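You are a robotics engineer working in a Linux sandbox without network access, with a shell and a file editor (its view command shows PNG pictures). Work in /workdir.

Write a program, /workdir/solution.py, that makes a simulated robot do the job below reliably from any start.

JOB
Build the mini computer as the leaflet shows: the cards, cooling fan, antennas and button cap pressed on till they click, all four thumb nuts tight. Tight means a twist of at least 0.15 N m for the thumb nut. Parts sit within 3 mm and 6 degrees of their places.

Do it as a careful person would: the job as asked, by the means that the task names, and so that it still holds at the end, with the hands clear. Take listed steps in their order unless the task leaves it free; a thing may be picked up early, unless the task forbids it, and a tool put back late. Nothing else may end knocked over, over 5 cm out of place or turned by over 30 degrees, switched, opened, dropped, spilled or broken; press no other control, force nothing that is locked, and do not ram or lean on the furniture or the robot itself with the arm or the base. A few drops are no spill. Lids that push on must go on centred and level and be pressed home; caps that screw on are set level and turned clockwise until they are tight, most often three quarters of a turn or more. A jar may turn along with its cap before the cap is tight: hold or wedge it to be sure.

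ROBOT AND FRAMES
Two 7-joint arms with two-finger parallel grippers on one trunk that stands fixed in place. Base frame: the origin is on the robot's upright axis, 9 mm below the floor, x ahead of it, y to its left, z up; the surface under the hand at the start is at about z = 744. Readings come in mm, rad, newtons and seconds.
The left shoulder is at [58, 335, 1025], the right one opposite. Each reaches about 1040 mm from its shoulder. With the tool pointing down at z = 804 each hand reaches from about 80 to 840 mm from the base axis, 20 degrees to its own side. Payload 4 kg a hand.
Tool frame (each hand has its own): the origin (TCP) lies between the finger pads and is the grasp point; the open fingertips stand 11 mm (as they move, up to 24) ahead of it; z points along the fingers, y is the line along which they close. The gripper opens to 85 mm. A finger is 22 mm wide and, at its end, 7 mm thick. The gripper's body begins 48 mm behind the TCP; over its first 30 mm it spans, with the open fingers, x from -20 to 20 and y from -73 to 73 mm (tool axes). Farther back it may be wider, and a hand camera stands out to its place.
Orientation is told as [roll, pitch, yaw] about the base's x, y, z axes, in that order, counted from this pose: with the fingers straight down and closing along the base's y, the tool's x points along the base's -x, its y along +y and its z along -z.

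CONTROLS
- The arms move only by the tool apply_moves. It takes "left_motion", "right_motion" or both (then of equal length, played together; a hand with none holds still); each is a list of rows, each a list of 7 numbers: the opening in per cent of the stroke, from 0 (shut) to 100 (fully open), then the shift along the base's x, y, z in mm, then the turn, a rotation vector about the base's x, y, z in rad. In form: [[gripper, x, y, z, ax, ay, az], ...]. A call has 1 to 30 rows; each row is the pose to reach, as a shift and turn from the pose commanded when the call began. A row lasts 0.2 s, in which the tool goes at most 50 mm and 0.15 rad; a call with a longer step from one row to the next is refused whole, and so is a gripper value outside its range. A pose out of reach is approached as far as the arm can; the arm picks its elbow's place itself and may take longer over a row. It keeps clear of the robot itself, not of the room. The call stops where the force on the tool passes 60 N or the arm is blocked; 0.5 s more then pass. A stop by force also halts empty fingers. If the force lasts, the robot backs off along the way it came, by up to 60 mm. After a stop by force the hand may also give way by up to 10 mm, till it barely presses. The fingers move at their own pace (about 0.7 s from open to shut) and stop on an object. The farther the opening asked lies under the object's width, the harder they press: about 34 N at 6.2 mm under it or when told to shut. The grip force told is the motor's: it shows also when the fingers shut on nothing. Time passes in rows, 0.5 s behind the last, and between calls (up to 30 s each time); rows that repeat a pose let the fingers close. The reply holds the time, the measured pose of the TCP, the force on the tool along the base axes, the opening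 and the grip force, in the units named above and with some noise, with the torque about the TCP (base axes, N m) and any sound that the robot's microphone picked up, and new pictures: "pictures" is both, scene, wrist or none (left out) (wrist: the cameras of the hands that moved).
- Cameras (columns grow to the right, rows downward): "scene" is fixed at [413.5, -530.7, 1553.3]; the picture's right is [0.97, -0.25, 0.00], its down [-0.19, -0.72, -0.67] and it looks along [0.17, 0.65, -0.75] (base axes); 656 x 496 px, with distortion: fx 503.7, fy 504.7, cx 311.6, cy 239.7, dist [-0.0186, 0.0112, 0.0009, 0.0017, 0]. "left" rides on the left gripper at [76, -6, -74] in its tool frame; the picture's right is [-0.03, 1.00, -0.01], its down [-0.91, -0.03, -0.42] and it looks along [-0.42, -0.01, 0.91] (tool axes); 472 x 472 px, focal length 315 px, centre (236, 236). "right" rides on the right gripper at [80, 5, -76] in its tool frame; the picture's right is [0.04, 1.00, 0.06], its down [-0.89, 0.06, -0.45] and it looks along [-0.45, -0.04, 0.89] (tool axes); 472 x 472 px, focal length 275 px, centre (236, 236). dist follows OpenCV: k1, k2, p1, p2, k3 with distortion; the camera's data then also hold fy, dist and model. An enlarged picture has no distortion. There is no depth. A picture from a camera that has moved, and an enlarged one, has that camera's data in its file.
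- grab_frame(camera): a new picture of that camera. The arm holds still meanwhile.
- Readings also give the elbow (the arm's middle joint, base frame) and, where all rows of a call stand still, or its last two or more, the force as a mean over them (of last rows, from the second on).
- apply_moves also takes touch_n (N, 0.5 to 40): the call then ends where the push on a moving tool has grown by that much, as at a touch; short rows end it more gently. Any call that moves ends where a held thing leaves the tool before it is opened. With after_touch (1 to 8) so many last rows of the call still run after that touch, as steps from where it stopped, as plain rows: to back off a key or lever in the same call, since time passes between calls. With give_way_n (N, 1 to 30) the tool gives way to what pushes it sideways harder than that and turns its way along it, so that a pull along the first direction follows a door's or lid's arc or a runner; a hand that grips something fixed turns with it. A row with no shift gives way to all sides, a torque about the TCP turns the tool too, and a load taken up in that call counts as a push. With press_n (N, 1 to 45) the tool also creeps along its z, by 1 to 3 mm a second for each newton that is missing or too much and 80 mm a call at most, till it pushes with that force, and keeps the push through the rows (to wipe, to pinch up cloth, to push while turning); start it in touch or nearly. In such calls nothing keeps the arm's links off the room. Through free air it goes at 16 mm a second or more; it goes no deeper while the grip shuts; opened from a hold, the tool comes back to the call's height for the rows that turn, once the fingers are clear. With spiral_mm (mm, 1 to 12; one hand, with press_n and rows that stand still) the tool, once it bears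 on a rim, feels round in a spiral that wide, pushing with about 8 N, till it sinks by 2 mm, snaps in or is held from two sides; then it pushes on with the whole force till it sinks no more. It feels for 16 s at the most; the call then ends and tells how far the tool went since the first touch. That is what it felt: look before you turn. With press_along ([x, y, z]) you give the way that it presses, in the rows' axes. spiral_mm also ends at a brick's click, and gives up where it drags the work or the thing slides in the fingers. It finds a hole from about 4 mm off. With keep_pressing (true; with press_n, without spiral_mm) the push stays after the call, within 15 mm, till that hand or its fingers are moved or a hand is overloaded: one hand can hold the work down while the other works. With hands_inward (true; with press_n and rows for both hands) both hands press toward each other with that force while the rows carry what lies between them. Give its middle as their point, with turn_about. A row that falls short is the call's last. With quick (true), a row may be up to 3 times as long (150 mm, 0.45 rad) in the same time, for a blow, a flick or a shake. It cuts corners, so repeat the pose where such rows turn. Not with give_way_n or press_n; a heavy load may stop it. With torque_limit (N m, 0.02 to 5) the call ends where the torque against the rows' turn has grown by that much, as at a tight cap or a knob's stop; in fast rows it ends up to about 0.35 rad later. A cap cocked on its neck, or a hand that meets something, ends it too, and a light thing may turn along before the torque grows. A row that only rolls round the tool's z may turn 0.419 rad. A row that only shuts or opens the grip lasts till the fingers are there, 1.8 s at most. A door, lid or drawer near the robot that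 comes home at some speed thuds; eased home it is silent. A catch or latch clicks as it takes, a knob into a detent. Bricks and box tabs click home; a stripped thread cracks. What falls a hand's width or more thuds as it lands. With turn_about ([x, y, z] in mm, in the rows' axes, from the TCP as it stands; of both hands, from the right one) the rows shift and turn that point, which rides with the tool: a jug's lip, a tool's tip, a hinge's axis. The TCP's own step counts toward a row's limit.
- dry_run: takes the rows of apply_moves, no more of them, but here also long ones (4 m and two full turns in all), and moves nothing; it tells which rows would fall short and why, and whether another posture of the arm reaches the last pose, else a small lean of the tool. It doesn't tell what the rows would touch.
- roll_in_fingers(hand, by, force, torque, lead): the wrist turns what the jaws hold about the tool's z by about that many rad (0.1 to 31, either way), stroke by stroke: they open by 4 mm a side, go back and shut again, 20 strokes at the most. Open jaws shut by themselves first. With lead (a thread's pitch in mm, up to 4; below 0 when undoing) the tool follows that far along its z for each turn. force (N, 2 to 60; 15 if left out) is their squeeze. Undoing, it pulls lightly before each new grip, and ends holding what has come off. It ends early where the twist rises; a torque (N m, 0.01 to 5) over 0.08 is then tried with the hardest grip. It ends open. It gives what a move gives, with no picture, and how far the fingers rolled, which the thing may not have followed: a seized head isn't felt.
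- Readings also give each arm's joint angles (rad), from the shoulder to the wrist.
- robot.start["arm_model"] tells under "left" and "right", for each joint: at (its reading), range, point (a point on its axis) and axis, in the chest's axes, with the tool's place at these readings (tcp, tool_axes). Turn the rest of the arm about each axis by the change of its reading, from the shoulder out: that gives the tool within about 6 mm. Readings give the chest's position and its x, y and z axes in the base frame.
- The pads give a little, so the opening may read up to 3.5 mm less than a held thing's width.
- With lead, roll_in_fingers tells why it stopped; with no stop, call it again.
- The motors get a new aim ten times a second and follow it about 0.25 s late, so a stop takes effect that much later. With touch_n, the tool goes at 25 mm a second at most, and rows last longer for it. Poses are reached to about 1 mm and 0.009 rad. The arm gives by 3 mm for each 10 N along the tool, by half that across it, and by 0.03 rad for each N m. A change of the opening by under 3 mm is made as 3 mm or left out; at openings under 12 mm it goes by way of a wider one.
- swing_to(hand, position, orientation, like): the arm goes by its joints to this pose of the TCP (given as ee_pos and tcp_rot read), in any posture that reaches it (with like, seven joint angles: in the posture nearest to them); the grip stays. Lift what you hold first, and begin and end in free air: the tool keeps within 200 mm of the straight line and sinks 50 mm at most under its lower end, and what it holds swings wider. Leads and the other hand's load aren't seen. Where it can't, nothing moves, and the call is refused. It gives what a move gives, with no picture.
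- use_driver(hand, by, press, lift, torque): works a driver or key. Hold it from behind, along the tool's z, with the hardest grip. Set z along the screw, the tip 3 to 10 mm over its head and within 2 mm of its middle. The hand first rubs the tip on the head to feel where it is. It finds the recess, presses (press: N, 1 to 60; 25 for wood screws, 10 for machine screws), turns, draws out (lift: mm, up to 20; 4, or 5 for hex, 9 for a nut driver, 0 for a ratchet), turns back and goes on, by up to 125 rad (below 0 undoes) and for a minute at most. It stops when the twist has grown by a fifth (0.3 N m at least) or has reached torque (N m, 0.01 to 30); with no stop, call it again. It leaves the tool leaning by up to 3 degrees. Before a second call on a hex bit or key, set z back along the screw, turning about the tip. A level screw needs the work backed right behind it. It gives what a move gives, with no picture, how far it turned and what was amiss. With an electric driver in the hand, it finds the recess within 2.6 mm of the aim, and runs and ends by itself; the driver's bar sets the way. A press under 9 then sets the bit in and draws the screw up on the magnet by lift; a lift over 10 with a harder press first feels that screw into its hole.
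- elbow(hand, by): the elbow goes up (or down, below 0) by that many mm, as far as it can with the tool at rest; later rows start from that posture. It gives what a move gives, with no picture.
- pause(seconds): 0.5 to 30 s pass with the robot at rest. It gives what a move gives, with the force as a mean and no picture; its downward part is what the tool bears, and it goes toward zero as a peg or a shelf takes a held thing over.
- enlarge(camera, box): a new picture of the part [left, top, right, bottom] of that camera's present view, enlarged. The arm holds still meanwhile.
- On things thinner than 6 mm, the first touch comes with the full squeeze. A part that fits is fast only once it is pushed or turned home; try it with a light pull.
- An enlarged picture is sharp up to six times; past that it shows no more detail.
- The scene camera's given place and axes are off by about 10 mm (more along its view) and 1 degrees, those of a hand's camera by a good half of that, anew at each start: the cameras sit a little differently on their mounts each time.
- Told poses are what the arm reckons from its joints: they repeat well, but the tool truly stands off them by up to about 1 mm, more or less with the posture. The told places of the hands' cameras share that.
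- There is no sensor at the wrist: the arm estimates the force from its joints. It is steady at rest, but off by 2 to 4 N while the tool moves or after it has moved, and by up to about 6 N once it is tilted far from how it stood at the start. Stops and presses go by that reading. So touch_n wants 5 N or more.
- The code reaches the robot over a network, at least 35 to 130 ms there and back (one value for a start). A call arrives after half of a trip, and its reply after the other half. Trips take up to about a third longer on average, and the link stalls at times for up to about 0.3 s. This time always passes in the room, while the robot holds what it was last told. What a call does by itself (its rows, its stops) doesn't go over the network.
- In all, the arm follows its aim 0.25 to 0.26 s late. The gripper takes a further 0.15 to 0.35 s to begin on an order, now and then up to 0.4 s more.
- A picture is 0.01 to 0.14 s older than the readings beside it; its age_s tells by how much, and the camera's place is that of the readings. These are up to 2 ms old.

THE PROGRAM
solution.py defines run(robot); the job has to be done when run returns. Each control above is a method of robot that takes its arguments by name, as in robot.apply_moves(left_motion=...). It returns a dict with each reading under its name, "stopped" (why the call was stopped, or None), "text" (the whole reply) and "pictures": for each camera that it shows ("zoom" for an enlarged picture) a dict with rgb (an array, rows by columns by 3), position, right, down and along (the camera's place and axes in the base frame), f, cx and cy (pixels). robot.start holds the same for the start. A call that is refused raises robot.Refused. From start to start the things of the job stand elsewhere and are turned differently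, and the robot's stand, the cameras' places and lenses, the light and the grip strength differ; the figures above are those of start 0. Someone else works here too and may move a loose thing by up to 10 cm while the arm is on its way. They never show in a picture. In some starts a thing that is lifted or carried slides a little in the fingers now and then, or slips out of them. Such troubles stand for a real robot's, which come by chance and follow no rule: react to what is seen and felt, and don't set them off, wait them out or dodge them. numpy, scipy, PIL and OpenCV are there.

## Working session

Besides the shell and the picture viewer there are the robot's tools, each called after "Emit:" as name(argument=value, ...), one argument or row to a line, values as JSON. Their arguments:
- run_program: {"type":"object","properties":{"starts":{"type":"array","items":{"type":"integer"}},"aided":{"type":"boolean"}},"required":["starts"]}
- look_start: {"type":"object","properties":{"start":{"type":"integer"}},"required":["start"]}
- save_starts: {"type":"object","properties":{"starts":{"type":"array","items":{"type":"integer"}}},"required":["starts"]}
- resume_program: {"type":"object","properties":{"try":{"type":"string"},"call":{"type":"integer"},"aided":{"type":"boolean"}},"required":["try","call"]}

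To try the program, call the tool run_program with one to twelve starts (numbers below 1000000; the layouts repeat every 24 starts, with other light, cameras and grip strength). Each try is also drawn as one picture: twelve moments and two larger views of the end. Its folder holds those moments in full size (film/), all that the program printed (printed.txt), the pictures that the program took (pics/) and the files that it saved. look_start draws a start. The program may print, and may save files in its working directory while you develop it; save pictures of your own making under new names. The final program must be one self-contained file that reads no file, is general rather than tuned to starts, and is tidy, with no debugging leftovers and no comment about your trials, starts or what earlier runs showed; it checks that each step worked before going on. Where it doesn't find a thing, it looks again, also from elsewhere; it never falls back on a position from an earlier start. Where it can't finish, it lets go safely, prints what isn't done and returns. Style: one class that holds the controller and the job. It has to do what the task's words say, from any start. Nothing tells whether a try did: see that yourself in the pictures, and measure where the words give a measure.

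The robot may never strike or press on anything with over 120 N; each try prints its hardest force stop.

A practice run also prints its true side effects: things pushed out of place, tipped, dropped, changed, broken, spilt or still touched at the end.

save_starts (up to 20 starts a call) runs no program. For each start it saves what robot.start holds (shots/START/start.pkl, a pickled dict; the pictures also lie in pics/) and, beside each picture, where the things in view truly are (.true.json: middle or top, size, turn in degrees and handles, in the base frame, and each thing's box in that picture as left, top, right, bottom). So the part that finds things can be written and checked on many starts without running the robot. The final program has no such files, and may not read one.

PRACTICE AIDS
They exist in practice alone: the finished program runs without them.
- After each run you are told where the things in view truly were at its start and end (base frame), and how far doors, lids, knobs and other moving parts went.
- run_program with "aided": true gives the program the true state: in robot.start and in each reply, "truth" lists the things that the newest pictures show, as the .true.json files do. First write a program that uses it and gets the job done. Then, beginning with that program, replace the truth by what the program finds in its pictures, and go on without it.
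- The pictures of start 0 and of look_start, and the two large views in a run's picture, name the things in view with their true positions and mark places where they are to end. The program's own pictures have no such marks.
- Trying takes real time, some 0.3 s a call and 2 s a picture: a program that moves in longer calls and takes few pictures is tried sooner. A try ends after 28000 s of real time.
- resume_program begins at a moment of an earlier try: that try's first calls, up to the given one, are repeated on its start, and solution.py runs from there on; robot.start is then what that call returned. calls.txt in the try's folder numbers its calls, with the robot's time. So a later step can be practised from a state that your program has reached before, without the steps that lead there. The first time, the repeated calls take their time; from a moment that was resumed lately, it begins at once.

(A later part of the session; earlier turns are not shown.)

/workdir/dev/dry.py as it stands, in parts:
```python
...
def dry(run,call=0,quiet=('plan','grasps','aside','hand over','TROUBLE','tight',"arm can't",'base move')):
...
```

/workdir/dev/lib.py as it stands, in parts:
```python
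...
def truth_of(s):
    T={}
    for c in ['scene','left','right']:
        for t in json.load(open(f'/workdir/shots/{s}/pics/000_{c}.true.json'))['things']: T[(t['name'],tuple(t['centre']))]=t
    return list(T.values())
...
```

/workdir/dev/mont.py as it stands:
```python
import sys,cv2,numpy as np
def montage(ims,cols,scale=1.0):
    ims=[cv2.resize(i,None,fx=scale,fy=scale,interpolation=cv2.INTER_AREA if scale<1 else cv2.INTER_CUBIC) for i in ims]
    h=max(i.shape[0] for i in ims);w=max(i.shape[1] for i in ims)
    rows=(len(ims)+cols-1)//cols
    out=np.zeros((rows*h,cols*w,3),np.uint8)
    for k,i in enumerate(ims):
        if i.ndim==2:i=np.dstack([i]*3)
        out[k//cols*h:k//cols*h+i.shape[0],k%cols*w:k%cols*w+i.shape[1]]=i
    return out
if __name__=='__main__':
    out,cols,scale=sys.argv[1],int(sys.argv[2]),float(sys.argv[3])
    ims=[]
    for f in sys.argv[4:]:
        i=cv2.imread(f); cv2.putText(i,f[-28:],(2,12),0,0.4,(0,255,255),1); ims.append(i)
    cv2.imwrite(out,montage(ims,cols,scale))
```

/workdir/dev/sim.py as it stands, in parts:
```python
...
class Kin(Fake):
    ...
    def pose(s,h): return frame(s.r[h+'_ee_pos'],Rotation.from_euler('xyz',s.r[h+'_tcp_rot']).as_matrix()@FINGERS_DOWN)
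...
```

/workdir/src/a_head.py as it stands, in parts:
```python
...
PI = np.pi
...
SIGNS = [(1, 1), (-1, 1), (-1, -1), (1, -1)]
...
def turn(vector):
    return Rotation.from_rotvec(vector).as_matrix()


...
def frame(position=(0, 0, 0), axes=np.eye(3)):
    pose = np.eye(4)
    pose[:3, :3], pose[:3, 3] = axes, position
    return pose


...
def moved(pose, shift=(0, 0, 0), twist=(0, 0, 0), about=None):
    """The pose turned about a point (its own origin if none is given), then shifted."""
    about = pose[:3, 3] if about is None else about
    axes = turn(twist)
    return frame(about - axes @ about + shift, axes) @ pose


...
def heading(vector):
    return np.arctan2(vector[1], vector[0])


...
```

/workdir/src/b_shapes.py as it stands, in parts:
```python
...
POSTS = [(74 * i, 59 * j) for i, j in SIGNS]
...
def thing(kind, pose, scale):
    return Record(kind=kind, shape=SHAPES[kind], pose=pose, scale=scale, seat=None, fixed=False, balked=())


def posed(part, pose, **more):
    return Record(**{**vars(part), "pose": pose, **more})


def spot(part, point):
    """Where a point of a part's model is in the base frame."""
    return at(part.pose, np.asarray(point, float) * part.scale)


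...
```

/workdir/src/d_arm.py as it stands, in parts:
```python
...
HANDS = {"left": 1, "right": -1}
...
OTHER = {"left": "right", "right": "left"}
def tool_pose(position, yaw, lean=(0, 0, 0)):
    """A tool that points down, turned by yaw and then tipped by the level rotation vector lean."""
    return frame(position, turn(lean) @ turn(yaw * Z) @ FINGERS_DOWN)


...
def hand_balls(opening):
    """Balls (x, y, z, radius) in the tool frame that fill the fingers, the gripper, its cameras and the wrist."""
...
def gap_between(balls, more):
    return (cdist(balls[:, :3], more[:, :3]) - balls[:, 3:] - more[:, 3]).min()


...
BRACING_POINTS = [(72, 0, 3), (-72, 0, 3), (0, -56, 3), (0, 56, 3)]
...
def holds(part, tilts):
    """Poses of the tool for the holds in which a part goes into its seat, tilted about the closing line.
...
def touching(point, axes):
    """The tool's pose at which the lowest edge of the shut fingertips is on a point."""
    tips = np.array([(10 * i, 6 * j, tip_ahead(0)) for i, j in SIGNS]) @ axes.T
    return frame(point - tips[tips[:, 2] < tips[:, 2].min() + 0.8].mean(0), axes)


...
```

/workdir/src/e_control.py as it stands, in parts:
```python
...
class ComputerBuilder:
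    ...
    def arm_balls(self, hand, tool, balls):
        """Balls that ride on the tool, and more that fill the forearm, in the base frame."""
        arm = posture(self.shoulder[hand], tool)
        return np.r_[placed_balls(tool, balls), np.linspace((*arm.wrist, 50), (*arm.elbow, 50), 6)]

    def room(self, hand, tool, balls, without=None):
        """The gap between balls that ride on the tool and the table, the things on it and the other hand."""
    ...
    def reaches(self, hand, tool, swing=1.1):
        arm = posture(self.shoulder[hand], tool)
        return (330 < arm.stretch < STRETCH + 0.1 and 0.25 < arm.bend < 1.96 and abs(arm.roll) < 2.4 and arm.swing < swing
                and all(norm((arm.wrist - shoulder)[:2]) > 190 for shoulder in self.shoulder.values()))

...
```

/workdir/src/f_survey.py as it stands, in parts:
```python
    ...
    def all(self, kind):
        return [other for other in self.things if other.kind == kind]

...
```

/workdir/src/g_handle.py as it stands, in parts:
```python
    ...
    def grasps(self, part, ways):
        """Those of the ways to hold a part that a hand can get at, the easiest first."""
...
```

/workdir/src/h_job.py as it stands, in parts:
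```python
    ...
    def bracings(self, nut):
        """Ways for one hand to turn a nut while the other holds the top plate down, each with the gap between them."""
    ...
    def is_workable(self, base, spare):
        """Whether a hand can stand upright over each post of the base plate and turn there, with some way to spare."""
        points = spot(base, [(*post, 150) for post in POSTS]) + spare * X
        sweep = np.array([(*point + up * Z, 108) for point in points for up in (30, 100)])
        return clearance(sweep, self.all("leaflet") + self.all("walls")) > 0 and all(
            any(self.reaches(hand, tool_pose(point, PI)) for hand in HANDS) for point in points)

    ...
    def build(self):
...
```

```bash
cd /workdir/dev && (timeout 500 python3 dry.py 025_start3 025_start6 025_start8 > /tmp/d1.txt 2>&1 &  timeout 500 python3 dry.py 025_start12 025_start1 025_start0 > /tmp/d2.txt 2>&1; wait); tail -n 30 /tmp/d1.txt /tmp/d2.txt | cut -c1-200
```

```text
==> /tmp/d1.txt <==
   base move [-40.  40.   0.] [-0.    0.   -0.26] left 0.06
   grasps 10
   aside [400.    40.   725.31] [0. 0. 1.] -2.36 [0. 0. 0.]
   TROUBLE there is no room for both hands at the thumb nut
Setback: there is no room for both hands at the thumb nut.
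   TROUBLE there is no room for both hands at the thumb nut
Setback: there is no room for both hands at the thumb nut.
   TROUBLE there is no room for both hands at the thumb nut
Setback: there is no room for both hands at the thumb nut.
   TROUBLE there is no room for both hands at the thumb nut
Setback: there is no room for both hands at the thumb nut.
   TROUBLE there is no room for both hands at the thumb nut
Setback: there is no room for both hands at the thumb nut.
   TROUBLE there is no room for both hands at the thumb nut
Setback: there is no room for both hands at the thumb nut.
   TROUBLE there is no room for both hands at the thumb nut
Setback: there is no room for both hands at the thumb nut.
   TROUBLE there is no room for both hands at the thumb nut
Setback: there is no room for both hands at the thumb nut.
Stopped: 8 attempts have failed.
Not done: thumb nut, thumb nut, thumb nut, button cap, antenna, antenna.
025_start3 14.29201364517212
   base move [-20. -40.   0.] [ 0.  0. -0.] right 0.08
The computer is built.
025_start6 17.9883291721344
   base move [-60.  -0.   0.] [-0.   -0.   -1.31] right 0.23
The computer is built.
025_start8 19.44287872314453

==> /tmp/d2.txt <==
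    self.insist(self.carry_out, step)
    ~~~~~~~~~~~^^^^^^^^^^^^^^^^^^^^^^
  File "/tmp/all_8338.py", line 1881, in insist
    return action(*arguments)
  File "/tmp/all_8338.py", line 1849, in carry_out
    self.insert(self.fetch(step), step)
                ~~~~~~~~~~^^^^^^
  File "/tmp/all_8338.py", line 1834, in fetch
    grasp = self.choose(step)
  File "/tmp/all_8338.py", line 1813, in choose
    parts = self.loose(step.kind)
  File "/tmp/all_8338.py", line 1293, in loose
    self.hunt(part.kind, views, thing("surroundings", frame(point), 1.0))
    ~~~~~~~~~^^^^^^^^^^^^^^^^^^^^^^^^^^^^^^^^^^^^^^^^^^^^^^^^^^^^^^^^^^^^
  File "/tmp/all_8338.py", line 1277, in hunt
    for guess in self.find_fallen(kind, views, places, reach, steps(PI, PI if kind == "processor" else PI / 2)):
                 ~~~~~~~~~~~~~~~~^^^^^^^^^^^^^^^^^^^^^^^^^^^^^^^^^^^^^^^^^^^^^^^^^^^^^^^^^^^^^^^^^^^^^^^^^^^^^^
  File "/tmp/all_8338.py", line 1210, in find_fallen
    for peak in matches([view], part, reach, step, swing, count=3) if peak.score > 0.15]
                ~~~~~~~^^^^^^^^^^^^^^^^^^^^^^^^^^^^^^^^^^^^^^^^^^^
  File "/tmp/all_8338.py", line 412, in matches
    scores = np.array([likeness(views, posed(part, pose), shifts, step, others) for pose in poses])
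                       ~~~~~~~~^^^^^^^^^^^^^^^^^^^^^^^^^^^^^^^^^^^^^^^^^^^^^^^^
  File "/tmp/all_8338.py", line 393, in likeness
    points, field = edge.points[some], slopes(view, paint, shrink)
                                       ~~~~~~^^^^^^^^^^^^^^^^^^^^^
  File "/tmp/all_8338.py", line 368, in slopes
    if (paint, shrink) not in view.cache:
                              ^^^^^^^^^^
AttributeError: 'types.SimpleNamespace' object has no attribute 'cache'
```

```bash
cd /workdir && cat src/e_control.py
```

```text
# ---------------------------------------------------------------- the controller and the job

class ComputerBuilder:
    """Holds the robot, what is known of the table, and the steps of the leaflet.

    A step that goes wrong raises RuntimeError; the job then tidies up and tries that step again."""

    def __init__(self, robot):
        self.robot = robot
        self.reading = robot.start
        self.arm = {hand: arm_model(robot.start, hand) for hand in HANDS}
        self.shoulder, self.mount, self.focal = {}, {}, {}
        for hand in HANDS:
            picture = robot.start["pictures"][hand]
            self.shoulder[hand] = self.arm[hand].points[1]
            self.mount[hand] = inv(self.tool(hand)) @ self.told_place(picture)
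            self.focal[hand] = picture["f"]
        self.side = robot.start["pictures"]["left"]["rgb"].shape[0]
        self.correction = {hand: np.eye(4) for hand in HANDS}  # from the told camera frame to the true one
        self.opening = {hand: WIDE_OPEN for hand in HANDS}
        self.held = {hand: None for hand in HANDS}  # each hand's grasp: the part, its pose in the hand, its width
        self.helping = None  # the hand that stays by the work while the other one moves
        self.things = []  # all that stands in the room, without what the hands hold
        self.rest = {"left": tool_pose((400, 330, 1040), PI), "right": tool_pose((350, -560, 1040), PI - 0.5)}
        self.table = None
        self.table_z, self.scale = 736.0, 0.97
        self.lost = []  # parts that aren't where they were last seen
        self.clicks = 0
        self.pushing = {hand: False for hand in HANDS}

    # ------------------------------------------------------------ moving

    def call(self, control, **arguments):
        try:
            reply = getattr(self.robot, control)(**arguments)
        except self.robot.Refused as refusal:
            raise RuntimeError(f"{control} was refused: {refusal}") from refusal
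        if "left_ee_pos" in reply:
            self.reading = reply
        sounds = " ".join(line for line in reply["text"].split("\n") if line.startswith("heard"))
        self.clicks += "snap" in sounds
        if "pop" in sounds:  # a push fit has come apart: those within the hands' reach have to be checked again
            for part in self.things:
                if part.fixed and part.seat.fixing == "click" and middle(part)[2] > self.topmost_plate().pose[2, 3]:
                    part.fixed = False
        self.trace(control, arguments, reply)  #DEV
        return reply

    def tool(self, hand):
        axes = Rotation.from_euler("xyz", self.reading[hand + "_tcp_rot"]).as_matrix()
        return frame(self.reading[hand + "_ee_pos"], axes @ FINGERS_DOWN)

    def width(self, hand):
        return self.reading[hand + "_grip_width"]

    def way(self, hand, goals, pace):
        """Poses that lead from the tool through the goals, turning the way round that the wrist allows."""
        here, poses = self.tool(hand), []
        yaw, lean = yaw_and_lean(here)
        about = posture(self.shoulder[hand], here).azimuth + PI - HANDS[hand] * self.reading[hand + "_joint angles"][6]
        yaw = about + wrap(yaw - about)
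        for goal in goals:
            goal_yaw, goal_lean = yaw_and_lean(goal)
            stand = posture(self.shoulder[hand], goal)
            about = yaw if norm(goal - here) < 60 and abs(wrap(goal_yaw - yaw)) < 0.3 else stand.azimuth + PI - stand.roll
            goal_yaw = about + wrap(goal_yaw - about)
            count = int(np.ceil(max(norm(goal[:3, 3] - here[:3, 3]) / pace, 0.5,
                                    np.hypot(goal_yaw - yaw, 1.3 * norm(goal_lean - lean)) / min(0.13, pace / 200))))
            for t in np.arange(1, count + 1) / count:
                pose = tool_pose(here[:3, 3] + t * (goal - here)[:3, 3], yaw + t * (goal_yaw - yaw),
                                 lean + t * (goal_lean - lean))
                poses.append(pulled_in(self.shoulder[hand], pose, STRETCH + 3))
            here, yaw, lean = goal, goal_yaw, goal_lean
        return poses

    def follow(self, hand, poses, **options):
        """Runs through the poses.  Returns why the robot stopped early, or None."""
        if "press_n" not in options:
            self.ease(hand)
        origin = self.tool(hand)
        for first in range(0, len(poses), 24):
            rows = [[float(np.clip(self.opening[hand] / WIDE_OPEN * 100, 0, 100)),
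                     *(pose - origin)[:3, 3].tolist(), *turn_of(pose @ inv(origin)).tolist()]
                    for pose in poses[first:first + 24]]
            stopped = self.call("apply_moves", **{hand + "_motion": rows}, **options)["stopped"]
            if stopped:
                return stopped
            origin = poses[first + len(rows) - 1]
        return None

    def press(self, hand, force, poses=None, **options):
        stopped = self.follow(hand, poses or [self.tool(hand)] * 7, press_n=force, press_along=[0, 0, -1], **options)
        self.pushing[hand] = min(force, norm(self.reading[hand + "_force"])) > 4
        return stopped

    def ease(self, hand):
        """Ends a press, after which the arm would go on aiming far under the surface."""
        if self.pushing[hand]:
            self.press(hand, 3, give_way_n=1.5)

    def move(self, hand, *goals, pace=45.0):
        stopped = self.follow(hand, self.way(hand, [goal for goal in goals for _ in range(2)] + [goals[-1]] * 2, pace))
        if stopped:
            raise RuntimeError(stopped)

    def feel(self, hand, goal, pace=2.0, along=-Z):
        """Goes to a pose on the line that leads to it along a direction; tells whether the tool met something."""
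        length = (goal - self.tool(hand))[:3, 3] @ along
        line = [moved(goal, -rest * along) for rest in np.linspace(length, 0, 2 + int(abs(length) / pace))]
        touched = bool(self.follow(hand, self.way(hand, line[:1], 8)[:-1] + line, touch_n=7))
        if not touched and not self.is_at(hand, goal):
            raise RuntimeError("the arm falls short")
        return touched

    def is_at(self, hand, goal):
        return norm((self.tool(hand) - goal)[:3, 3]) < 5 and norm(turn_of(self.tool(hand) @ inv(goal))) < 0.05

    def grip(self, hand, opening):
        if abs(opening - self.opening[hand]) > 0.5:
            self.ease(hand)
            self.opening[hand] = opening
            self.follow(hand, [self.tool(hand)] * 2)

    def carried(self, hand, tool):
        """What the hand holds, as it lies when the tool is at that pose."""
        return posed(self.held[hand].part, tool @ self.held[hand].in_hand)

    def balls(self, hand):
        load = part_balls(self.carried(hand, np.eye(4))) if self.held[hand] else np.empty((0, 4))
        return np.r_[hand_balls(self.width(hand)), load]

    def arm_balls(self, hand, tool, balls):
        """Balls that ride on the tool, and more that fill the forearm, in the base frame."""
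        arm = posture(self.shoulder[hand], tool)
        return np.r_[placed_balls(tool, balls), np.linspace((*arm.wrist, 50), (*arm.elbow, 50), 6)]

    def room(self, hand, tool, balls, without=None):
        """The gap between balls that ride on the tool and the table, the things on it and the other hand."""
        balls, other, things = placed_balls(tool, balls), OTHER[hand], self.beside(without)
        gap = (balls[:, 2] - balls[:, 3]).min() - self.table_z
        if self.helping == other:
            gap = min(gap, gap_between(balls, self.arm_balls(other, self.tool(other), self.balls(other))))
        else:
            things.append(thing("parked hand", frame(self.rest[other][:3, 3]), 1.0))
        return min(gap, clearance(balls, things))

    def reaches(self, hand, tool, swing=1.1):
        arm = posture(self.shoulder[hand], tool)
        return (330 < arm.stretch < STRETCH + 0.1 and 0.25 < arm.bend < 1.96 and abs(arm.roll) < 2.4 and arm.swing < swing
                and all(norm((arm.wrist - shoulder)[:2]) > 190 for shoulder in self.shoulder.values()))

    def is_contorted(self, hand):
        """Whether the shoulder or the wrist has turned over, as it can in passing its straight position."""
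        angles = self.reading[hand + "_joint angles"]
        return max(abs(angles[2]), abs(angles[4])) > 2.0

    def park(self, hand):
        if norm((self.tool(hand) - self.rest[hand])[:3, 3]) > 30:
            self.glide(hand, self.rest[hand])
        if self.is_contorted(hand):
            self.call("swing_to", hand=hand, position=list(self.reading[hand + "_ee_pos"]),
                      orientation=list(self.reading[hand + "_tcp_rot"]), like=EASY_POSTURE)
            self.log("SWUNG", self.reading[hand + "_joint angles"])  #DEV

    def travel(self, hand, goal):
        """Goes to a pose, once the other hand is out of the way."""
        if self.helping != OTHER[hand]:
            self.park(OTHER[hand])
        if self.is_contorted(hand):
            self.park(hand)
        self.glide(hand, goal)

    def arm_can(self, hand, poses):
        """Whether the arm follows the poses within its limits, with its wrist bent and its elbow off the walls."""
        arm = self.arm[hand]
        angles, elbows = rehearse(arm, np.array(self.reading[hand + "_joint angles"]), poses)
        margins = np.c_[(arm.limits - 0.03 - abs(angles))[:, 3:],
                        [clearance(np.array([(*elbow, 90)]), self.all("walls")) / 300 for elbow in elbows]]
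        if not self.is_contorted(hand):
            margins = np.c_[margins, angles[:, 5] - 0.1, 2.0 - abs(angles[:, [2, 4]])]
        return (margins > np.minimum(margins[0], 0) - 0.01).all()

    def route(self, hand, goal):
        """The corners of the lowest way to a pose that is clear, or None."""
        here, shoulder, balls = self.tool(hand), self.shoulder[hand], self.balls(hand)
        ends = [(pose[:2, 3], self.room(hand, pose, balls) - 1) for pose in (here, goal)]
        best = (-np.inf, None)
        for height, by_hub in ((0, 0), (130, 0), (160, 0), (190, 0), (270, 0), (190, 1), (300, 1)):
            up, over = (pulled_in(shoulder, moved(pose, max(0, self.table_z + height - pose[2, 3]) * Z))
                        for pose in (here, goal))
            goals = [up, *[tool_pose((520, 170 * HANDS[hand], self.table_z + height), PI)] * by_hub, over, goal]
            goals = [pose for pose, last in zip(goals, [here, *goals]) if norm(pose - last) > 0.01] or [goal]
            poses = self.way(hand, goals, 16)
            gaps = np.array([self.room(hand, pose, balls) for pose in poses])
            wanted = np.array([min(25, *(gap + norm(pose[:2, 3] - end) / 4 for end, gap in ends)) for pose in poses])
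            if (gaps >= np.minimum(wanted, 3)).all() and min(gaps - wanted) > best[0] + 1 and self.arm_can(hand, poses):
                best = (min(gaps - wanted), goals)
            if best[0] >= 0:
                break
        if best[0] < -8: self.log("tight way", best[0])  #DEV
        return best[1]

    def glide(self, hand, goal):
        route = self.route(hand, goal)
        if not route:
            self.call("elbow", hand=hand, by=150)
            route = self.route(hand, goal)
        if not route:
            raise RuntimeError("there is no clear way for the hand")
        self.move(hand, *route, pace=24 if self.held[hand] else 45)
        if norm(self.reading[hand + "_elbow"] - posture(self.shoulder[hand], self.tool(hand)).elbow) > 90:
            self.call("elbow", hand=hand, by=150)
        if not self.is_at(hand, goal):
            self.log("short of goal", (self.tool(hand) - goal)[:3, 3], turn_of(self.tool(hand) @ inv(goal)))  #DEV
            self.move(hand, goal)
        if not self.is_at(hand, goal):
            raise RuntimeError("the arm falls short")

    # ------------------------------------------------------------ taking pictures

    @staticmethod
    def told_place(picture):
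        axes = np.column_stack([picture["right"], picture["down"], picture["along"]])
        return frame(picture["position"], Rotation.from_matrix(axes).as_matrix())

    def picture(self, hand, point=None, half=0.0):
        """A picture from a hand's camera; with a point, enlarged to show `half` mm on each side of it."""
        box = None
        if point is not None:
            local = at(inv(self.tool(hand) @ self.mount[hand] @ self.correction[hand]), point)
            span = int(max(self.side / 12, half * self.focal[hand] / max(local[2], 1)))
            if span < 0.48 * self.side:
                centre = np.clip(self.side / 2 + self.focal[hand] * local[:2] / local[2], span, self.side - span)
                box = [int(c) + s for s in (-span, span) for c in centre]
        picture = (self.call("enlarge", camera=hand, box=box)["pictures"]["zoom"] if box
                   else self.call("grab_frame", camera=hand)["pictures"][hand])
        told, tool = self.told_place(picture), self.tool(hand)
        view = Record(hand=hand, rgb=np.ascontiguousarray(picture["rgb"], np.uint8), f=picture["f"],
                      centre=np.array([picture["cx"], picture["cy"]]), told=told, pose=told @ self.correction[hand],
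                      tool=tool, blockers=[fingers(tool, self.width(hand))], cache={})
        if self.held[hand] and point is None:
            view.blockers.append(self.carried(hand, tool))
        if self.helping == OTHER[hand]:
            view.blockers.append(fingers(self.tool(self.helping), self.width(self.helping)))
        self.keep(view)  #DEV
        return view

    def imagined(self, hand, tool):
        """The picture's geometry if the tool were at that pose."""
        return Record(rgb=np.empty((self.side, self.side, 0)), f=self.focal[hand], centre=np.full(2, self.side / 2),
                      pose=tool @ self.mount[hand] @ self.correction[hand], blockers=[fingers(tool, self.width(hand))])

    def aimed(self, hand, point, eye, yaw):
        """The tool pose at which the camera looks at a point from the eye, or from as near to it as the arm gets."""
        camera, shoulder = self.mount[hand] @ self.correction[hand], self.shoulder[hand]
        upright = tool_pose(eye, heading(point - shoulder) + PI + yaw)
        sight = upright[:3, :3] @ camera[:3, :3] @ unit(np.array([0, -0.15, 1]))
        for _ in range(12):
            tool = moved(upright, twist=turn_between(sight, point - eye))
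            tool[:3, 3] = eye - tool[:3, :3] @ camera[:3, 3]
            tool = pulled_in(shoulder, tool, 690)
            eye = at(tool, camera[:3, 3])
        return tool
```

```bash
cd /workdir/dev && head -12 /tmp/d2.txt | cut -c1-200; cat > t.py <<'E'
from dry import *
b=dry('025_start3',0,('grasps','aside','hand over','TROUBLE','tight',"arm can't",'base move','brace'));b.done=0;b.last=99
for t in b.things:
    if t.kind in('base plate','leaflet','heat sink','top plate','walls','tray'): print(t.kind,t.pose[:3,3].round(),round(heading(t.pose[:3,0]),2))
b.build()
nut=[t for t in b.things if t.kind=='thumb nut' and t.seat and not t.fixed][0]
print(nut.pose[:3,3],[ (g.hand,g.cost) for g in b.grasps(nut,holds(nut,(0,)))][:5])
B=sorted(b.bracings(nut),key=lambda x:-x.gap);print([(x.grasp.hand,round(x.gap)) for x in B[:6]])
E
python3 t.py 2>&1 | grep -v Setback | uniq | cut -c1-200
```

```text
   base move [-20.  20.   0.] [-0.    0.    1.05] right 0.15
The computer is built.
025_start12 17.894473791122437
   grasps 0
   TROUBLE neither hand can take the heat sink
Setback: neither hand can take the heat sink.
Traceback (most recent call last):
  File "/workdir/dev/dry.py", line 33, in <module>
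    b=dry(run,0,('grasps','aside','hand over','TROUBLE','tight',"arm can't",'base move'));b.done=0;b.last=99;t0=time.time();b.build();print(run,time.time()-t0)
                                                                                                                            ~~~~~~~^^
  File "/tmp/all_8338.py", line 1893, in build
    self.insist(self.carry_out, step)
walls [648.  48. 736.] -0.0
leaflet [840. -19. 730.] 0.02
top plate [851. 298. 725.] 0.04
base plate [687.  84. 725.] 1.5
tray [ 710. -228.  725.] -1.33
heat sink [781. 486. 725.] -0.65
   base move [-40.  40.   0.] [-0.    0.   -0.26] left 0.06
   grasps 10
   aside [400.    40.   725.31] [0. 0. 1.] -2.36 [0. 0. 0.]
   brace left 36.17 [625.21  59.49 790.24] (np.float64(2.9473901231695274), array([ 0.772, -0.21 ,  0.   ]))
   TROUBLE there is no room for both hands at the thumb nut
Stopped: 8 attempts have failed.
Not done: thumb nut, thumb nut, thumb nut, button cap, antenna, antenna.
[677.123  39.721 796.828] [('left', np.float64(0.17747122066511933)), ('left', np.float64(0.17747379283652245)), ('left', np.float64(0.17767467022047845)), ('left', np.float64(0.17774340394786287)), (
[('left', -35), ('left', -36), ('left', -37), ('left', -52), ('left', -61), ('left', -69)]
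```

```bash
cd /workdir && cat src/d_arm.py
```

```text
# ---------------------------------------------------------------- the arms' reach and outline

HANDS = {"left": 1, "right": -1}
UPPER_ARM, FOREARM, WRIST_TO_TCP = 420.8, 314.4, 309.5
STRETCH = 731  # the farthest that a wrist is sent from its shoulder
WIDE_OPEN = 85
SLACK, RELEASE = 9, 5  # how much wider than a part the fingers open to take it and to let it go
EASY_POSTURE = [0, 0.3, 0, 1.7, 0, 1.3, 0]
OTHER = {"left": "right", "right": "left"}


def tool_pose(position, yaw, lean=(0, 0, 0)):
    """A tool that points down, turned by yaw and then tipped by the level rotation vector lean."""
    return frame(position, turn(lean) @ turn(yaw * Z) @ FINGERS_DOWN)


def yaw_and_lean(tool):
    lean = turn_between(-Z, tool[:3, 2])
    return heading(turn(-lean) @ -tool[:3, 0]), lean


def way_in(tool):
    """The steepest direction along which the open fingers can come round a thing."""
    return unit(tool[2, 1] * tool[:3, 1] - Z)


def posture(shoulder, tool):
    """How an arm with its elbow up stands at a tool pose: its stretch, the wrist's bend, swing and roll."""
    wrist = at(tool, -WRIST_TO_TCP * Z)
    stretch = norm(wrist - shoulder)
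    ahead = (wrist - shoulder) / stretch
    side = unit(np.cross(Z, ahead))
    run = min((stretch ** 2 + UPPER_ARM ** 2 - FOREARM ** 2) / (2 * stretch), UPPER_ARM)
    elbow = shoulder + run * ahead + np.sqrt(UPPER_ARM ** 2 - run ** 2) * np.cross(ahead, side)
    forearm = unit(wrist - elbow)
    hinge = unit(np.cross(forearm, tool[:3, 2]))
    return Record(wrist=wrist, elbow=elbow, stretch=stretch, azimuth=heading(ahead),
                  bend=np.arccos(np.clip(forearm @ tool[:3, 2], -1, 1)), swing=np.arccos(np.clip(hinge @ side, -1, 1)),
                  roll=np.arctan2(-hinge @ tool[:3, 0], -hinge @ tool[:3, 1]))


def arm_model(start, hand):
    model, chest = start["arm_model"][hand], start["chest position"]
    axes = Rotation.from_matrix(np.transpose(model["tool_axes"])).as_matrix()
    return Record(points=np.add(model["point"], chest), axes=np.array(model["axis"]), angles=np.array(model["at"]),
                  limits=np.array(model["range"])[:, 1], tool=frame(np.add(model["tcp"], chest), axes))


def rehearse(arm, angles, poses):
    """The joint angles and the elbow's places of an arm that follows the poses with the least turning of its joints."""
    history, elbows = [], []
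    for goal in [*poses, poses[-1]]:
        pose, points, axes = np.eye(4), [], []
        for point, axis, twist in zip(arm.points, arm.axes, turn(arm.axes * (angles - arm.angles)[:, None])):
            points.append(at(pose, point))
            axes.append(pose[:3, :3] @ axis)
            pose = pose @ frame(point - twist @ point, twist)
        history.append(angles)
        elbows.append(points[3])
        tool = pose @ arm.tool
        jacobian = np.c_[np.cross(axes, tool[:3, 3] - points) / 1000, axes]
        miss = np.r_[(goal - tool)[:3, 3] / 1000, turn_of(goal @ inv(tool))]
        angles = angles + jacobian @ np.linalg.solve(jacobian.T @ jacobian + 0.001 * np.eye(6), miss)
    return np.array(history), np.array(elbows)


def pulled_in(shoulder, tool, stretch=STRETCH):
    """The pose, shifted level toward the shoulder as far as it has to be for the arm to reach it."""
    arm = at(tool, -WRIST_TO_TCP * Z) - shoulder
    excess = norm(arm[:2]) - np.sqrt(max(stretch ** 2 - arm[2] ** 2, 0))
    return moved(tool, -max(excess, 0) * unit(arm * (1, 1, 0)))


def hand_balls(opening):
    """Balls (x, y, z, radius) in the tool frame that fill the fingers, the gripper, its cameras and the wrist."""
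    tip, side = tip_ahead(opening), opening / 2
    finger = [(x, side + 3.7, tip - z, 4) for x in (-7.5, -2.5, 2.5, 7.5) for z in (3.8, 9, 15, 21, 27, 33)]
    finger += [(x, side + 9, tip - z, 5) for x in (-3, 3) for z in (11, 19, 27, 35)]
    finger += [(x, side + y, tip - z, 9) for x in (-7, 7) for y, z in ((6, 44), (16, 45), (25, 51))]
    finger += [(x, (1 - t) * (side + 24) + t * (54 + side / 10), tip - 52 - t * (30 + side / 2), 11)
               for x in (-9, 9) for t in (0.33, 0.67, 1)]
    finger += [(x, side / 2 + 9, tip - z, 12) for x in (-9, 9) for z in (54, 68)]
    finger += [(0, 18, -68, 21), (0, 22, -92, 22), (62, 28, -153, 25)]
    body = [(80, 0, -94, 25), (52, 0, -112, 14), (-42, 0, -96, 22), (-42, 0, -114, 22), (62, 0, -153, 25)]
    body += [(0, 0, z, 46) for z in (-125, -160, -200, -240, -280, -315)]
    finger = np.array(finger)
    return np.r_[finger, finger * (1, -1, 1, 1), body]


def part_balls(part):
    """Balls in the base frame that mark the outline of a part."""
    points = [centre + half * corner for centre, half in zip(part.shape.centres, part.shape.halves)
              for corner in product(*(np.linspace(-1, 1, 1 + int(np.ceil(h / 6))) for h in half))]
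    points = np.array(points)
    if part.shape.rounds.all():
        points[:, :2] = unit(points[:, :2]) * abs(points[:, :2]).max(1, keepdims=True)
    return np.c_[spot(part, points), np.zeros(len(points))]


def placed_balls(pose, balls):
    return np.c_[at(pose, balls[:, :3]), balls[:, 3]]


def distances(part, points):
    """Signed distances of points from a part's surface."""
    offset = abs(at(inv(part.pose), points)[:, None] / part.scale - part.shape.centres)
    beyond = offset - part.shape.halves
    rounds = part.shape.rounds
    beyond[:, rounds, 0] = norm(offset[:, rounds, :2], axis=2) - part.shape.halves[rounds, 0]
    beyond[:, rounds, 1] = -1e3
    return (norm(np.maximum(beyond, 0), axis=2) + np.minimum(beyond.max(2), 0)).min(1) * part.scale


def clearance(balls, things, enough=40.0):
    least = enough
    for other in things:
        near = norm(balls[:, :3] - middle(other), axis=1) - balls[:, 3] < radius(other) + least
        if near.any():
            least = min(least, (distances(other, balls[near, :3]) - balls[near, 3]).min())
    return least


def gap_between(balls, more):
    return (cdist(balls[:, :3], more[:, :3]) - balls[:, 3:] - more[:, 3]).min()


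# ---------------------------------------------------------------- holds and seats

# Where the fingers take a part: x, y, height of the fingertips, width, direction of closing.  The best comes first.
HOLDS = {
    "base plate": [(x, y, 40, 5.7, heading((x, y))) for x, y in POSTS],
    "main board": [(SOCKET, 56, 4.5, 21.5, PI / 2), (SOCKET, 56, 4.5, 51.5, 0), (49, 0, 3.2, 32.3, 0)],
    "top plate": [(SOCKET, 0, 5.5, 50, 0), (SOCKET + 8, 0, 5.5, 54, PI / 2)],
    "processor": [(0, 0, -1.5, 34, 0), (0, 0, 0.1, 34, 0)],
    **{kind: [(0, 0, 14, 4.8, 0)] for kind in CARDS},
    "heat sink": [(0, 0, 7, 50, 0)], "cooling fan": [(0, 0, 2.5, 49.8, 0)],
    "spacer": [(0, 0, 24, 14, 0), (0, 0, 35, 14, 0)], "thumb nut": [(0, 0, 2.5, 22.1, 0)],
    "antenna": [(0, 0, 32, 9, 0)], "button cap": [(0, 0, 2.5, 17.9, 0)],
}


def leaflet_step(kind, on, place, entry, fixing=None, yaw=0.0, short=0.0):
    """A part's seat on another one.  It is let go `short` above the seat, `entry` below where it meets its guide."""
    return Record(kind=kind, on=on, place=np.add(place, short * Z), entry=entry, fixing=fixing, yaw=yaw, short=short)


LEAFLET = [
    leaflet_step("main board", "base plate", (0, 0, 18.2), 63),
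    leaflet_step("processor", "main board", (SOCKET, 0, 3), 3, "settle", short=3.8),
    *(leaflet_step("memory stick", "main board", (x, 0, 2.5), 6, "click") for x in (37, 61)),
    leaflet_step("network card", "main board", (SOCKET, -51, 2.5), 6, "click", PI / 2),
    leaflet_step("storage card", "main board", (-64, 0, 2.5), 6, "click"),
    leaflet_step("heat sink", "main board", (SOCKET, 0, 8.2), 5, "settle"),
    leaflet_step("cooling fan", "heat sink", (0, 0, 20), 6, "click"),
    *(leaflet_step("spacer", "base plate", (*post, 20), 61) for post in POSTS),
    leaflet_step("top plate", "base plate", (0, 0, 66), 15),
    *(leaflet_step("thumb nut", "base plate", (*POSTS[k], 69), 5, "thread", short=7) for k in (0, 2, 1, 3)),
    leaflet_step("button cap", "top plate", (*STEM, 3), 6, "click"),
    *(leaflet_step("antenna", "top plate", (*stud, 3), 8, "click") for stud in STUDS),
]
ATTEMPTS = 8
TIGHT = 0.3  # N m; twice what is asked for, since the wrist's reading of it is rough
BRACING_POINTS = [(72, 0, 3), (-72, 0, 3), (0, -56, 3), (0, 56, 3)]


def turns(count):
    return 2 * PI * np.arange(count) / count


def holds(part, tilts):
    """Poses of the tool for the holds in which a part goes into its seat, tilted about the closing line.

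    Each comes with its width, its cost and how often it may be tried at the seat."""
    for tilt, flip, (rank, (x, y, z, width, direction)) in product(
            tilts, turns(max(FOLDS.get(part.kind, 24), 2)), enumerate(HOLDS[part.kind])):
        closing, width = turn((direction + flip) * Z) @ X, width * part.scale
        pad = part.scale * np.array([x, y, z]) + 11 * (np.cos(tilt) + abs(np.sin(tilt))) * Z
        tool = part.pose @ tool_pose(pad, direction + flip - PI / 2, tilt * closing) @ frame((11 - tip_ahead(width)) * Z)
        yield Record(tool=tool, width=width, cost=3 * tilt ** 2 + 0.6 * rank * (part.kind != "base plate"), tries=2)


def pinches(part):
    """Poses of the tool for pinching a part by its first piece, whatever way it lies."""
    axes, half, is_round = part.pose[:3, :3], part.shape.halves[0] * part.scale, part.shape.rounds[0]
    centre, first = spot(part, part.shape.centres[0]), heading(axes[2]) + PI / 2 if is_round else 0
    deepest = np.clip(norm(axes[2] * half) - 1, 2.1, 11)
    for line in (Z, -Z, *(turn((first + angle) * Z) @ X for angle in turns(12 if is_round else 4))):
        closing, width = axes @ line, 2 * norm(line * half)
        if abs(closing[2]) > 0.45 or not 8 < width < WIDE_OPEN - SLACK:
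            continue
        upright = tool_pose(centre, heading(closing) - PI / 2, turn_between(closing * (1, 1, 0), closing))
        flank = at(upright, np.outer(steps(norm(upright[:3, 0] @ axes * half), 1), X))
        for tilt, aside, share in product(steps(1.05, PI / 12), steps(1, 1 / 3) * min(len(flank) / 2, 15), (1, 0.5)):
            shift = (aside, 0, share * deepest - 11 * abs(np.sin(tilt)))
            tool = upright @ frame(shift, turn(tilt * Y)) @ frame(-tip_ahead(width) * Z)
            x, _, z = at(inv(tool), flank).T
            contact = ((abs(x) < 11) & (z < tip_ahead(width) - 0.5)).sum()
            if contact > 4:
                yield Record(tool=tool, width=width, cost=3 * tilt ** 2 + 2 / share + 25 / contact + abs(aside) / 50, tries=0)


def touching(point, axes):
    """The tool's pose at which the lowest edge of the shut fingertips is on a point."""
    tips = np.array([(10 * i, 6 * j, tip_ahead(0)) for i, j in SIGNS]) @ axes.T
    return frame(point - tips[tips[:, 2] < tips[:, 2].min() + 0.8].mean(0), axes)


def attitudes(grasp):
    """The ways up in which a grasp lets its part be set down, with their costs: best upright, else on its side."""
    part, back = posed(grasp.part, np.eye(4)), -grasp.in_hand[2, :3]
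    half, hand = part.shape.halves[0], placed_balls(inv(grasp.in_hand), hand_balls(grasp.width))
    for up in (Z, -Z, *([unit(back * (1, 1, 0))] if part.shape.rounds[0] else [X, -X, Y, -Y])):
        lean, topples = np.arccos(np.clip(back @ up, -1, 1)), norm(up * half) > 4.5 * half.min()
        if lean < 1.25 and abs(grasp.in_hand[1, :3] @ up) < 0.3 \
                and min(hand[:, :3] @ up - hand[:, 3]) > min(part_balls(part)[:, :3] @ up) - 2.2:
            upright = abs(up[2]) if part.kind in ENDS_ALIKE else up[2]
            yield Record(grasp=grasp, axes=turn(turn_between(up, Z)),
                         cost=grasp.cost + 3 * lean ** 2 - 15 * upright + 50 * topples)


def cost_of(option):
    return option.cost


def likenesses(kind, pose):
    """The poses in which a part looks and fits the same."""
    return [pose @ frame(axes=turn(angle * Z)) for angle in turns(FOLDS.get(kind, 12))]
```

```bash
cd /workdir/dev && cat > t.py <<'E'
from dry import *
from multiprocessing import Pool
b=dry('025_start3',0,());b.done=0;b.last=99
base=b.all('base plate')[0];shut=hand_balls(0)
sweep = np.array([(0, 0, -z, r) for z, r in ((0, 35), (50, 75), (95, 108), (150, 98), (210, 50), (260, 50))])
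def work(seed):
    rng=np.random.default_rng(seed)
    while 1:
        pose=frame((rng.uniform(400,720),rng.uniform(-330,330),b.table_z),turn(rng.uniform(0,PI)*Z));B=posed(base,pose)
        b.things=b.all('walls')
        if b.is_workable(B,12):break
    plate=thing('top plate',moved(pose,66*Z),base.scale);b.things+=[B,plate];res=[]
    for post in POSTS:
        p=spot(B,(*post,90));G={}
        for th in HANDS:
            T=tool_pose(p,heading(p-b.shoulder[th])+PI)
            if not b.reaches(th,moved(T,30*Z)):continue
            hand=OTHER[th];turning=b.arm_balls(th,T,sweep)
            for point,tilt,side,yaw in product(spot(plate,BRACING_POINTS),(.45,.8),(-.7,0,.7,1.4),(-1.5,0,1.5)):
                away=heading(b.shoulder[hand]-point)-HANDS[hand]*side
                tool=touching(point,tool_pose(point,away+yaw,turn(away*Z)@Y*tilt)[:3,:3])
                if b.reaches(hand,moved(tool,20*Z),1.3) and b.room(hand,moved(tool,10*Z),shut)>8:
                    g=min(gap_between(b.arm_balls(hand,tool,shut),turning),70)-10*tilt-4*abs(side);G[side]=max(G.get(side,-99),g)
        res.append((max([v for k,v in G.items() if k>=0]+[-99]),max([*G.values(),-99])))
    return pose[0,3],pose[1,3],heading(pose[:3,0]),*np.min(res,0)
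R=np.array(Pool(2).map(work,range(300)))
print((R[:,3]<0).mean(),(R[:,4]<0).mean(),(R[:,4]<10).mean());print(R[np.argsort(R[:,4])][:25].round(1))
E
time python3 t.py 2>&1 | tail -30 | cut -c1-200
```

```text
0.4866666666666667 0.14666666666666667 0.59
[[ 658.1 -312.     1.8  -72.2  -72.2]
 [ 604.2  324.4    0.3  -70.9  -70.9]
 [ 579.2  324.9    0.6  -64.   -64. ]
 [ 682.   274.9    0.   -63.9  -63.9]
 [ 632.4 -318.8    3.1  -63.2  -63.2]
 [ 643.5 -299.4    0.   -62.3  -62.3]
 [ 635.6  328.3    0.   -62.2  -62.2]
 [ 661.5  290.6    1.7  -78.2  -61.9]
 [ 629.1  322.9    3.1  -61.7  -61.7]
 [ 680.3  297.6    1.7  -78.4  -61.5]
 [ 635.7 -317.8    0.1  -60.1  -60.1]
 [ 662.8 -329.5    0.4  -57.4  -55.8]
 [ 652.   302.6    2.7  -54.8  -54.8]
 [ 646.4  223.3    1.3  -54.3  -52.9]
 [ 599.   286.5    0.3  -52.5  -52.5]
 [ 492.7  323.5    1.2  -51.2  -51.2]
 [ 658.   320.4    2.1  -49.7  -49.7]
 [ 680.  -225.8    1.9  -48.   -48. ]
 [ 654.6  250.5    0.1  -47.8  -47.8]
 [ 670.4 -223.8    1.8  -58.1  -46.7]
 [ 548.6  306.5    0.4  -62.4  -45.8]
 [ 655.5  212.2    0.3  -63.8  -44.6]
 [ 563.8  297.3    0.5  -66.   -42.6]
 [ 623.2 -267.8    3.1  -41.4  -41.4]
 [ 678.1  212.4    1.1  -45.8  -39.7]]
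real	0m29.306s
user	0m57.569s
sys	0m0.064s
```

```bash
cd /workdir/dev && cat lib.py | cut -c1-200; grep -h "\] brace" ../runs/025_start*/log.txt | awk '{printf "%s ", $5}'; ls ../shots/0 ../shots/0/pics
```

```text
import os
os.environ['OPENBLAS_NUM_THREADS']='1'
import sys,glob,pickle,json,time
sys.path.insert(0,'/workdir/dev')
from mont import montage
_f='/tmp/all_%d.py'%os.getpid(); open(_f,'w').write(''.join(open(f).read() for f in sorted(glob.glob('/workdir/src/[a-y]_*.py')))); exec(compile(open(_f).read(),_f,'exec'))
np.set_printoptions(precision=3,suppress=True,linewidth=200)
def save(f,rgb): cv2.imwrite(f,np.ascontiguousarray(rgb[:,:,::-1]) if rgb.ndim==3 else rgb)
def draw(view,parts,others=(),gam=.7,k=1,text=''):
    im=(255*(view.rgb/255)**gam).astype(np.uint8); im=cv2.resize(im,None,fx=k,fy=k,interpolation=cv2.INTER_CUBIC if k>=1 else cv2.INTER_AREA)
    for p in parts:
        e=edge_offsets(view,p,.8,[o for o in others if o is not p]); u=(project(view,e.points)[0]+.5)*k-.5
        ok=((abs(e.offsets)<.31+.7*e.pixel[:,None])&(e.weights>.12)).any(1)
        for a,o in zip(u,ok): cv2.circle(im,(int(a[0]*16),int(a[1]*16)),10,(0,255,255) if o else (255,0,255),-1,cv2.LINE_AA,4)
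    cv2.putText(im,text,(2,14),0,.5,(255,255,0),1)
    return im
def views_of(run):
    out=[]
    with open(f'/workdir/runs/{run}/views.pkl','rb') as f:
        while True:
            try: d=pickle.load(f)
            except EOFError: return out
            d['rgb']=cv2.imdecode(d['rgb'],1); d.setdefault('blockers',d.get('fingers')); out.append(Record(**d))
def truth_of(s):
    T={}
    for c in ['scene','left','right']:
        for t in json.load(open(f'/workdir/shots/{s}/pics/000_{c}.true.json'))['things']: T[(t['name'],tuple(t['centre']))]=t
    return list(T.values())
def ortho(V,z,res=2.5,x0=150,x1=1300,y0=-900,y1=900):
    gx,gy=np.meshgrid(np.arange(x1,x0,-res),np.arange(y1,y0,-res),indexing='ij');P=np.dstack([gx,gy,0*gx+z])
    out=np.zeros(gx.shape+(3,),np.uint8);best=np.full(gx.shape,1e9)
    for v in V:
        u,d=project(v,P);ok=in_picture(v,u,1);Q=P[::4,::4];h=hidden(v,Q.reshape(-1,3),v.blockers).reshape(Q.shape[:2]).astype(np.uint8)
        ok&=cv2.resize(cv2.dilate(h,np.ones((3,3))),gx.shape[::-1])==0
        c=norm(P-v.pose[:3,3],axis=2);ok&=c<best;best[ok]=c[ok];out[ok]=cv2.remap(v.rgb,u.astype(np.float32),None,1)[ok]
    for x in range(200,x1,200): cv2.line(out,(0,int((x1-x)/res)),(9999,int((x1-x)/res)),(255,255,255),1) ;cv2.putText(out,str(x),(0,int((x1-x)/res)),0,.4,(255,255,0))
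    for y in range(-800,y1,200): cv2.line(out,(int((y1-y)/res),0),(int((y1-y)/res),9999),(255,255,255),1);cv2.putText(out,str(y),(int((y1-y)/res),12),0,.4,(255,255,0))
    return out
def table_z(s): 
    t=[t for t in truth_of(s) if t['name']=='spacer' or t['name']=='thumb nut']; return min(a['centre'][2]-a['size'][2]/2 for a in t)
import re
def reading_of(run,call):
    l=open(f'/workdir/runs/{run}/trace.txt').read().split('\n');l=[x for x in l if x.startswith(f'{call} ')][0];m=re.findall(r'\[([^\]]*)\]',l[l.index('} t '):])
    return frame(eval(m[0]),Rotation.from_euler('xyz',eval(m[1])).as_matrix()@FINGERS_DOWN)
8.63 38.22 34.71 10.34 46.44 37.99 46.69 42.25 14.34 33.88 31.85 13.65 8.29 16.43 29.33 15.91 34.68 20.09 13.78 23.01 18.29 11.76 15.65 33.93 24.52 35.98 24.12 37.25 28.24 32.74 36.24 32.29 23.03 32.54 ../shots/0:
pics
start.pkl

../shots/0/pics:
000_left.json
000_left.png
000_left.true.json
000_right.json
000_right.png
000_right.true.json
000_scene.json
000_scene.png
000_scene.true.json
```

```bash
cd /workdir/dev && grep -n "POSTS =\|STUDS\|STEM\|SOCKET =" ../src/b_shapes.py | head; grep -n -A6 '"top plate"' ../src/b_shapes.py | cut -c1-200 | head -30; python3 - <<'E'
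from lib import *
for s in range(24):
    for t in truth_of(s):
        if t['name']=='base plate': print(s,np.round(t['centre'][:2]),t.get('yaw',t.get('turn')),end=' | ')
E
```

```text
23:POSTS = [(74 * i, 59 * j) for i, j in SIGNS]
24:STUDS = [(-35, 56), (35, 56)]
25:STEM = (40, -30)
26:SOCKET = -12
54:                  block(None, SOCKET, 0, 50, 54, 3, 19), rod("dark", *STEM, 5.7, 3, 9.1)]
56:    + [rod("yellow", x, y, 5.6, 3, 11) for x, y in STUDS]
53:    "top plate": [block(None, 0, 0, 172, 142, 0, 3), block("white", 0, 0, 172, 142, 3, 3),
54-                  block(None, SOCKET, 0, 50, 54, 3, 19), rod("dark", *STEM, 5.7, 3, 9.1)]
55-    + [rod("white", x, y, 7.2, 3, 3, form="hole") for x, y in POSTS]
56-    + [rod("yellow", x, y, 5.6, 3, 11) for x, y in STUDS]
57-    + [block("dark", SOCKET, 5.7 * (k - 3.5), 39.9, 2.26, 19.1, 19.1) for k in range(8)],
58-    "processor": [block("green", 0, 0, 34, 34, 0, 2), block(None, 0, 0, 31.4, 31.4, 2, 5),
59-                  block("steel", 0, 0, 29.8, 29.8, 5, 5)],
--
82:FOLDS = {"base plate": 2, "main board": 1, "top plate": 1, "processor": 4, "memory stick": 2, "storage card": 2,
83-         "network card": 2, "heat sink": 4, "cooling fan": 4, "tray": 2}
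84:STOCK = {"main board": 1, "top plate": 1, "base plate": 1, "tray": 1, "heat sink": 1, "cooling fan": 1,
85-         "memory stick": 2, "storage card": 1, "network card": 1, "processor": 1, "spacer": 4, "antenna": 2,
86-         "thumb nut": 4, "button cap": 1}
87-CARDS = ("memory stick", "storage card", "network card")
88:PLATES = ("base plate", "main board", "top plate")
89-ON_TRAY = (*CARDS, "processor")
90-ENDS_ALIKE = ("spacer", "thumb nut", "cooling fan", "heat sink")
91-
92-
93-def rim(piece, step):
94-    """Points round a piece's level outline, inside its fillet, with their outward normals."""
0 [429. 185.] -151.0 | 1 [ 578. -164.] 83.0 | 2 [543. -14.] 90.0 | 3 [686.  83.] 86.0 | 4 [573. 159.] 178.0 | 5 [634. -45.] -85.0 | 6 [649.  14.] -83.0 | 7 [470. 228.] -55.0 | 8 [694.   4.] 163.0 | 9 [605. -54.] -73.0 | 10 [613. -71.] 18.0 | 11 [442.   0.] 98.0 | 12 [644. -13.] -166.0 | 13 [ 581. -137.] 153.0 | 14 [632. 125.] 32.0 | 15 [ 532. -148.] -21.0 | 16 [464.  11.] -29.0 | 17 [651.  -1.] -165.0 | 18 [498.  68.] 164.0 | 19 [432.  51.] -49.0 | 20 [544.  11.] -177.0 | 21 [702. -68.] -25.0 | 22 [605.  17.] -99.0 | 23 [671.  28.] -96.0 | 
```

```bash
cd /workdir/dev && cat > t.py <<'E'
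from dry import *
from multiprocessing import Pool
b=dry('025_start0',0,());b.done=0;b.last=99
base=b.all('base plate')[0];shut=hand_balls(0)
sweep = np.array([(0, 0, -z, r) for z, r in ((0, 35), (50, 75), (95, 108), (150, 98), (210, 50), (260, 50))])
PTS=BRACING_POINTS+[(76*i,28*j,3) for i,j in SIGNS]
def work(s):
    t=[t for t in truth_of(s) if t['name']=='base plate'][0]
    pose=frame((*t['centre'][:2],b.table_z),turn(np.radians(t['yaw'])*Z));B=posed(base,pose);b.things=[]
    while not b.is_workable(B,20): B.pose=pose=moved(pose,-10*X)
    plate=thing('top plate',moved(pose,66*Z),base.scale);b.things+=[B,plate]+[thing('thumb nut',frame(spot(B,(*p,69))),base.scale) for p in POSTS];res=[]
    for post in POSTS:
        p=spot(B,(*post,90));G={}
        for th in HANDS:
            T=tool_pose(p,heading(p-b.shoulder[th])+PI)
            if not b.reaches(th,moved(T,30*Z)):continue
            hand=OTHER[th];turning=b.arm_balls(th,T,sweep)
            for (k,point),tilt,side,yaw in product(enumerate(spot(plate,PTS)),(.45,.62,.8,.95),(-1.4,-.7,0,.35,.7,1.05,1.4),(-1.5,0,1.5)):
                away=heading(b.shoulder[hand]-point)-HANDS[hand]*side
                tool=touching(point,tool_pose(point,away+yaw,turn(away*Z)@Y*tilt)[:3,:3])
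                if b.reaches(hand,moved(tool,20*Z),1.3) and b.room(hand,moved(tool,10*Z),shut)>8:
                    g=min(gap_between(b.arm_balls(hand,tool,shut),turning),70)-10*tilt-4*abs(side);key=k,tilt,side,yaw;G[key]=max(G.get(key,-99),g)
        f=lambda c:max([v for k,v in G.items() if c(*k)]+[-99])
        res.append((f(lambda k,t,s,y:k<4 and t in(.45,.8) and s in(0,.7,1.4)),f(lambda k,t,s,y:t in(.45,.8) and s in(0,.7,1.4)),f(lambda k,t,s,y:t in(.45,.8) and s in(-.7,0,.7,1.4)),f(lambda k,t,s,y:t<.9 and s in(-.7,0,.7,1.4)),f(lambda k,t,s,y:t<.9),f(lambda *a:1)))
    return s,pose[0,3],pose[1,3],heading(pose[:3,0]),*np.min(res,0)
R=np.array(Pool(2).map(work,range(24)))
print(R.round(1))
E
time python3 t.py 2>&1 | tail -30 | cut -c1-200
```

```text
[[   0.   429.   185.    -2.6    8.2   28.7   29.6   29.6   39.7   41.1]
 [   1.   578.  -164.     1.4   -8.8   -3.4   35.5   41.2   41.2   41.2]
 [   2.   543.   -14.     1.6   29.5   42.7   42.7   42.7   48.9   56.3]
 [   3.   606.    83.     1.5   27.8   37.7   37.7   38.4   47.3   56.3]
 [   4.   573.   159.     3.1    9.5    9.5   29.2   37.8   37.8   42.8]
 [   5.   624.   -45.    -1.5   28.5   41.2   41.2   41.2   47.9   56.3]
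 [   6.   619.    14.    -1.4   29.1   42.3   42.3   42.3   48.4   56.3]
 [   7.   470.   228.    -1.    -7.7    9.3   46.7   46.7   47.    47. ]
 [   8.   594.     4.     2.8   12.8   15.8   27.1   31.    38.4   45.8]
 [   9.   605.   -54.    -1.3   21.3   30.    30.    35.7   44.3   54.9]
 [  10.   613.   -71.     0.3   14.    29.5   29.5   38.4   38.4   38.4]
 [  11.   442.     0.     1.7   32.1   32.1   32.1   41.2   50.1   55. ]
 [  12.   604.   -13.    -2.9   13.1   28.3   28.3   30.6   38.    43.9]
 [  13.   581.  -137.     2.7   16.2   27.9   27.9   28.6   28.6   36.8]
 [  14.   612.   125.     0.6   15.1   32.3   32.3   32.3   35.4   43.7]
 [  15.   532.  -148.    -0.4   12.2   22.    22.    22.    39.8   39.8]
 [  16.   464.    11.    -0.5   -6.7    1.    28.3   28.3   38.4   39.2]
 [  17.   591.    -1.    -2.9   13.2   18.    27.2   30.6   38.2   45. ]
 [  18.   498.    68.     2.9   -7.     8.6   27.3   38.4   42.1   46.5]
 [  19.   432.    51.    -0.9   11.1   22.7   24.5   41.9   41.9   45.5]
 [  20.   544.    11.    -3.1    6.1   21.2   28.    34.6   35.5   50.5]
 [  21.   592.   -68.    -0.4   14.6   27.6   28.    28.7   34.    42.6]
 [  22.   605.    17.    -1.7   27.8   37.4   37.4   38.4   47.2   56.3]
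 [  23.   631.    28.    -1.7   28.6   41.7   41.7   41.7   48.    56.3]]
real	0m18.698s
user	0m36.195s
sys	0m0.044s
```

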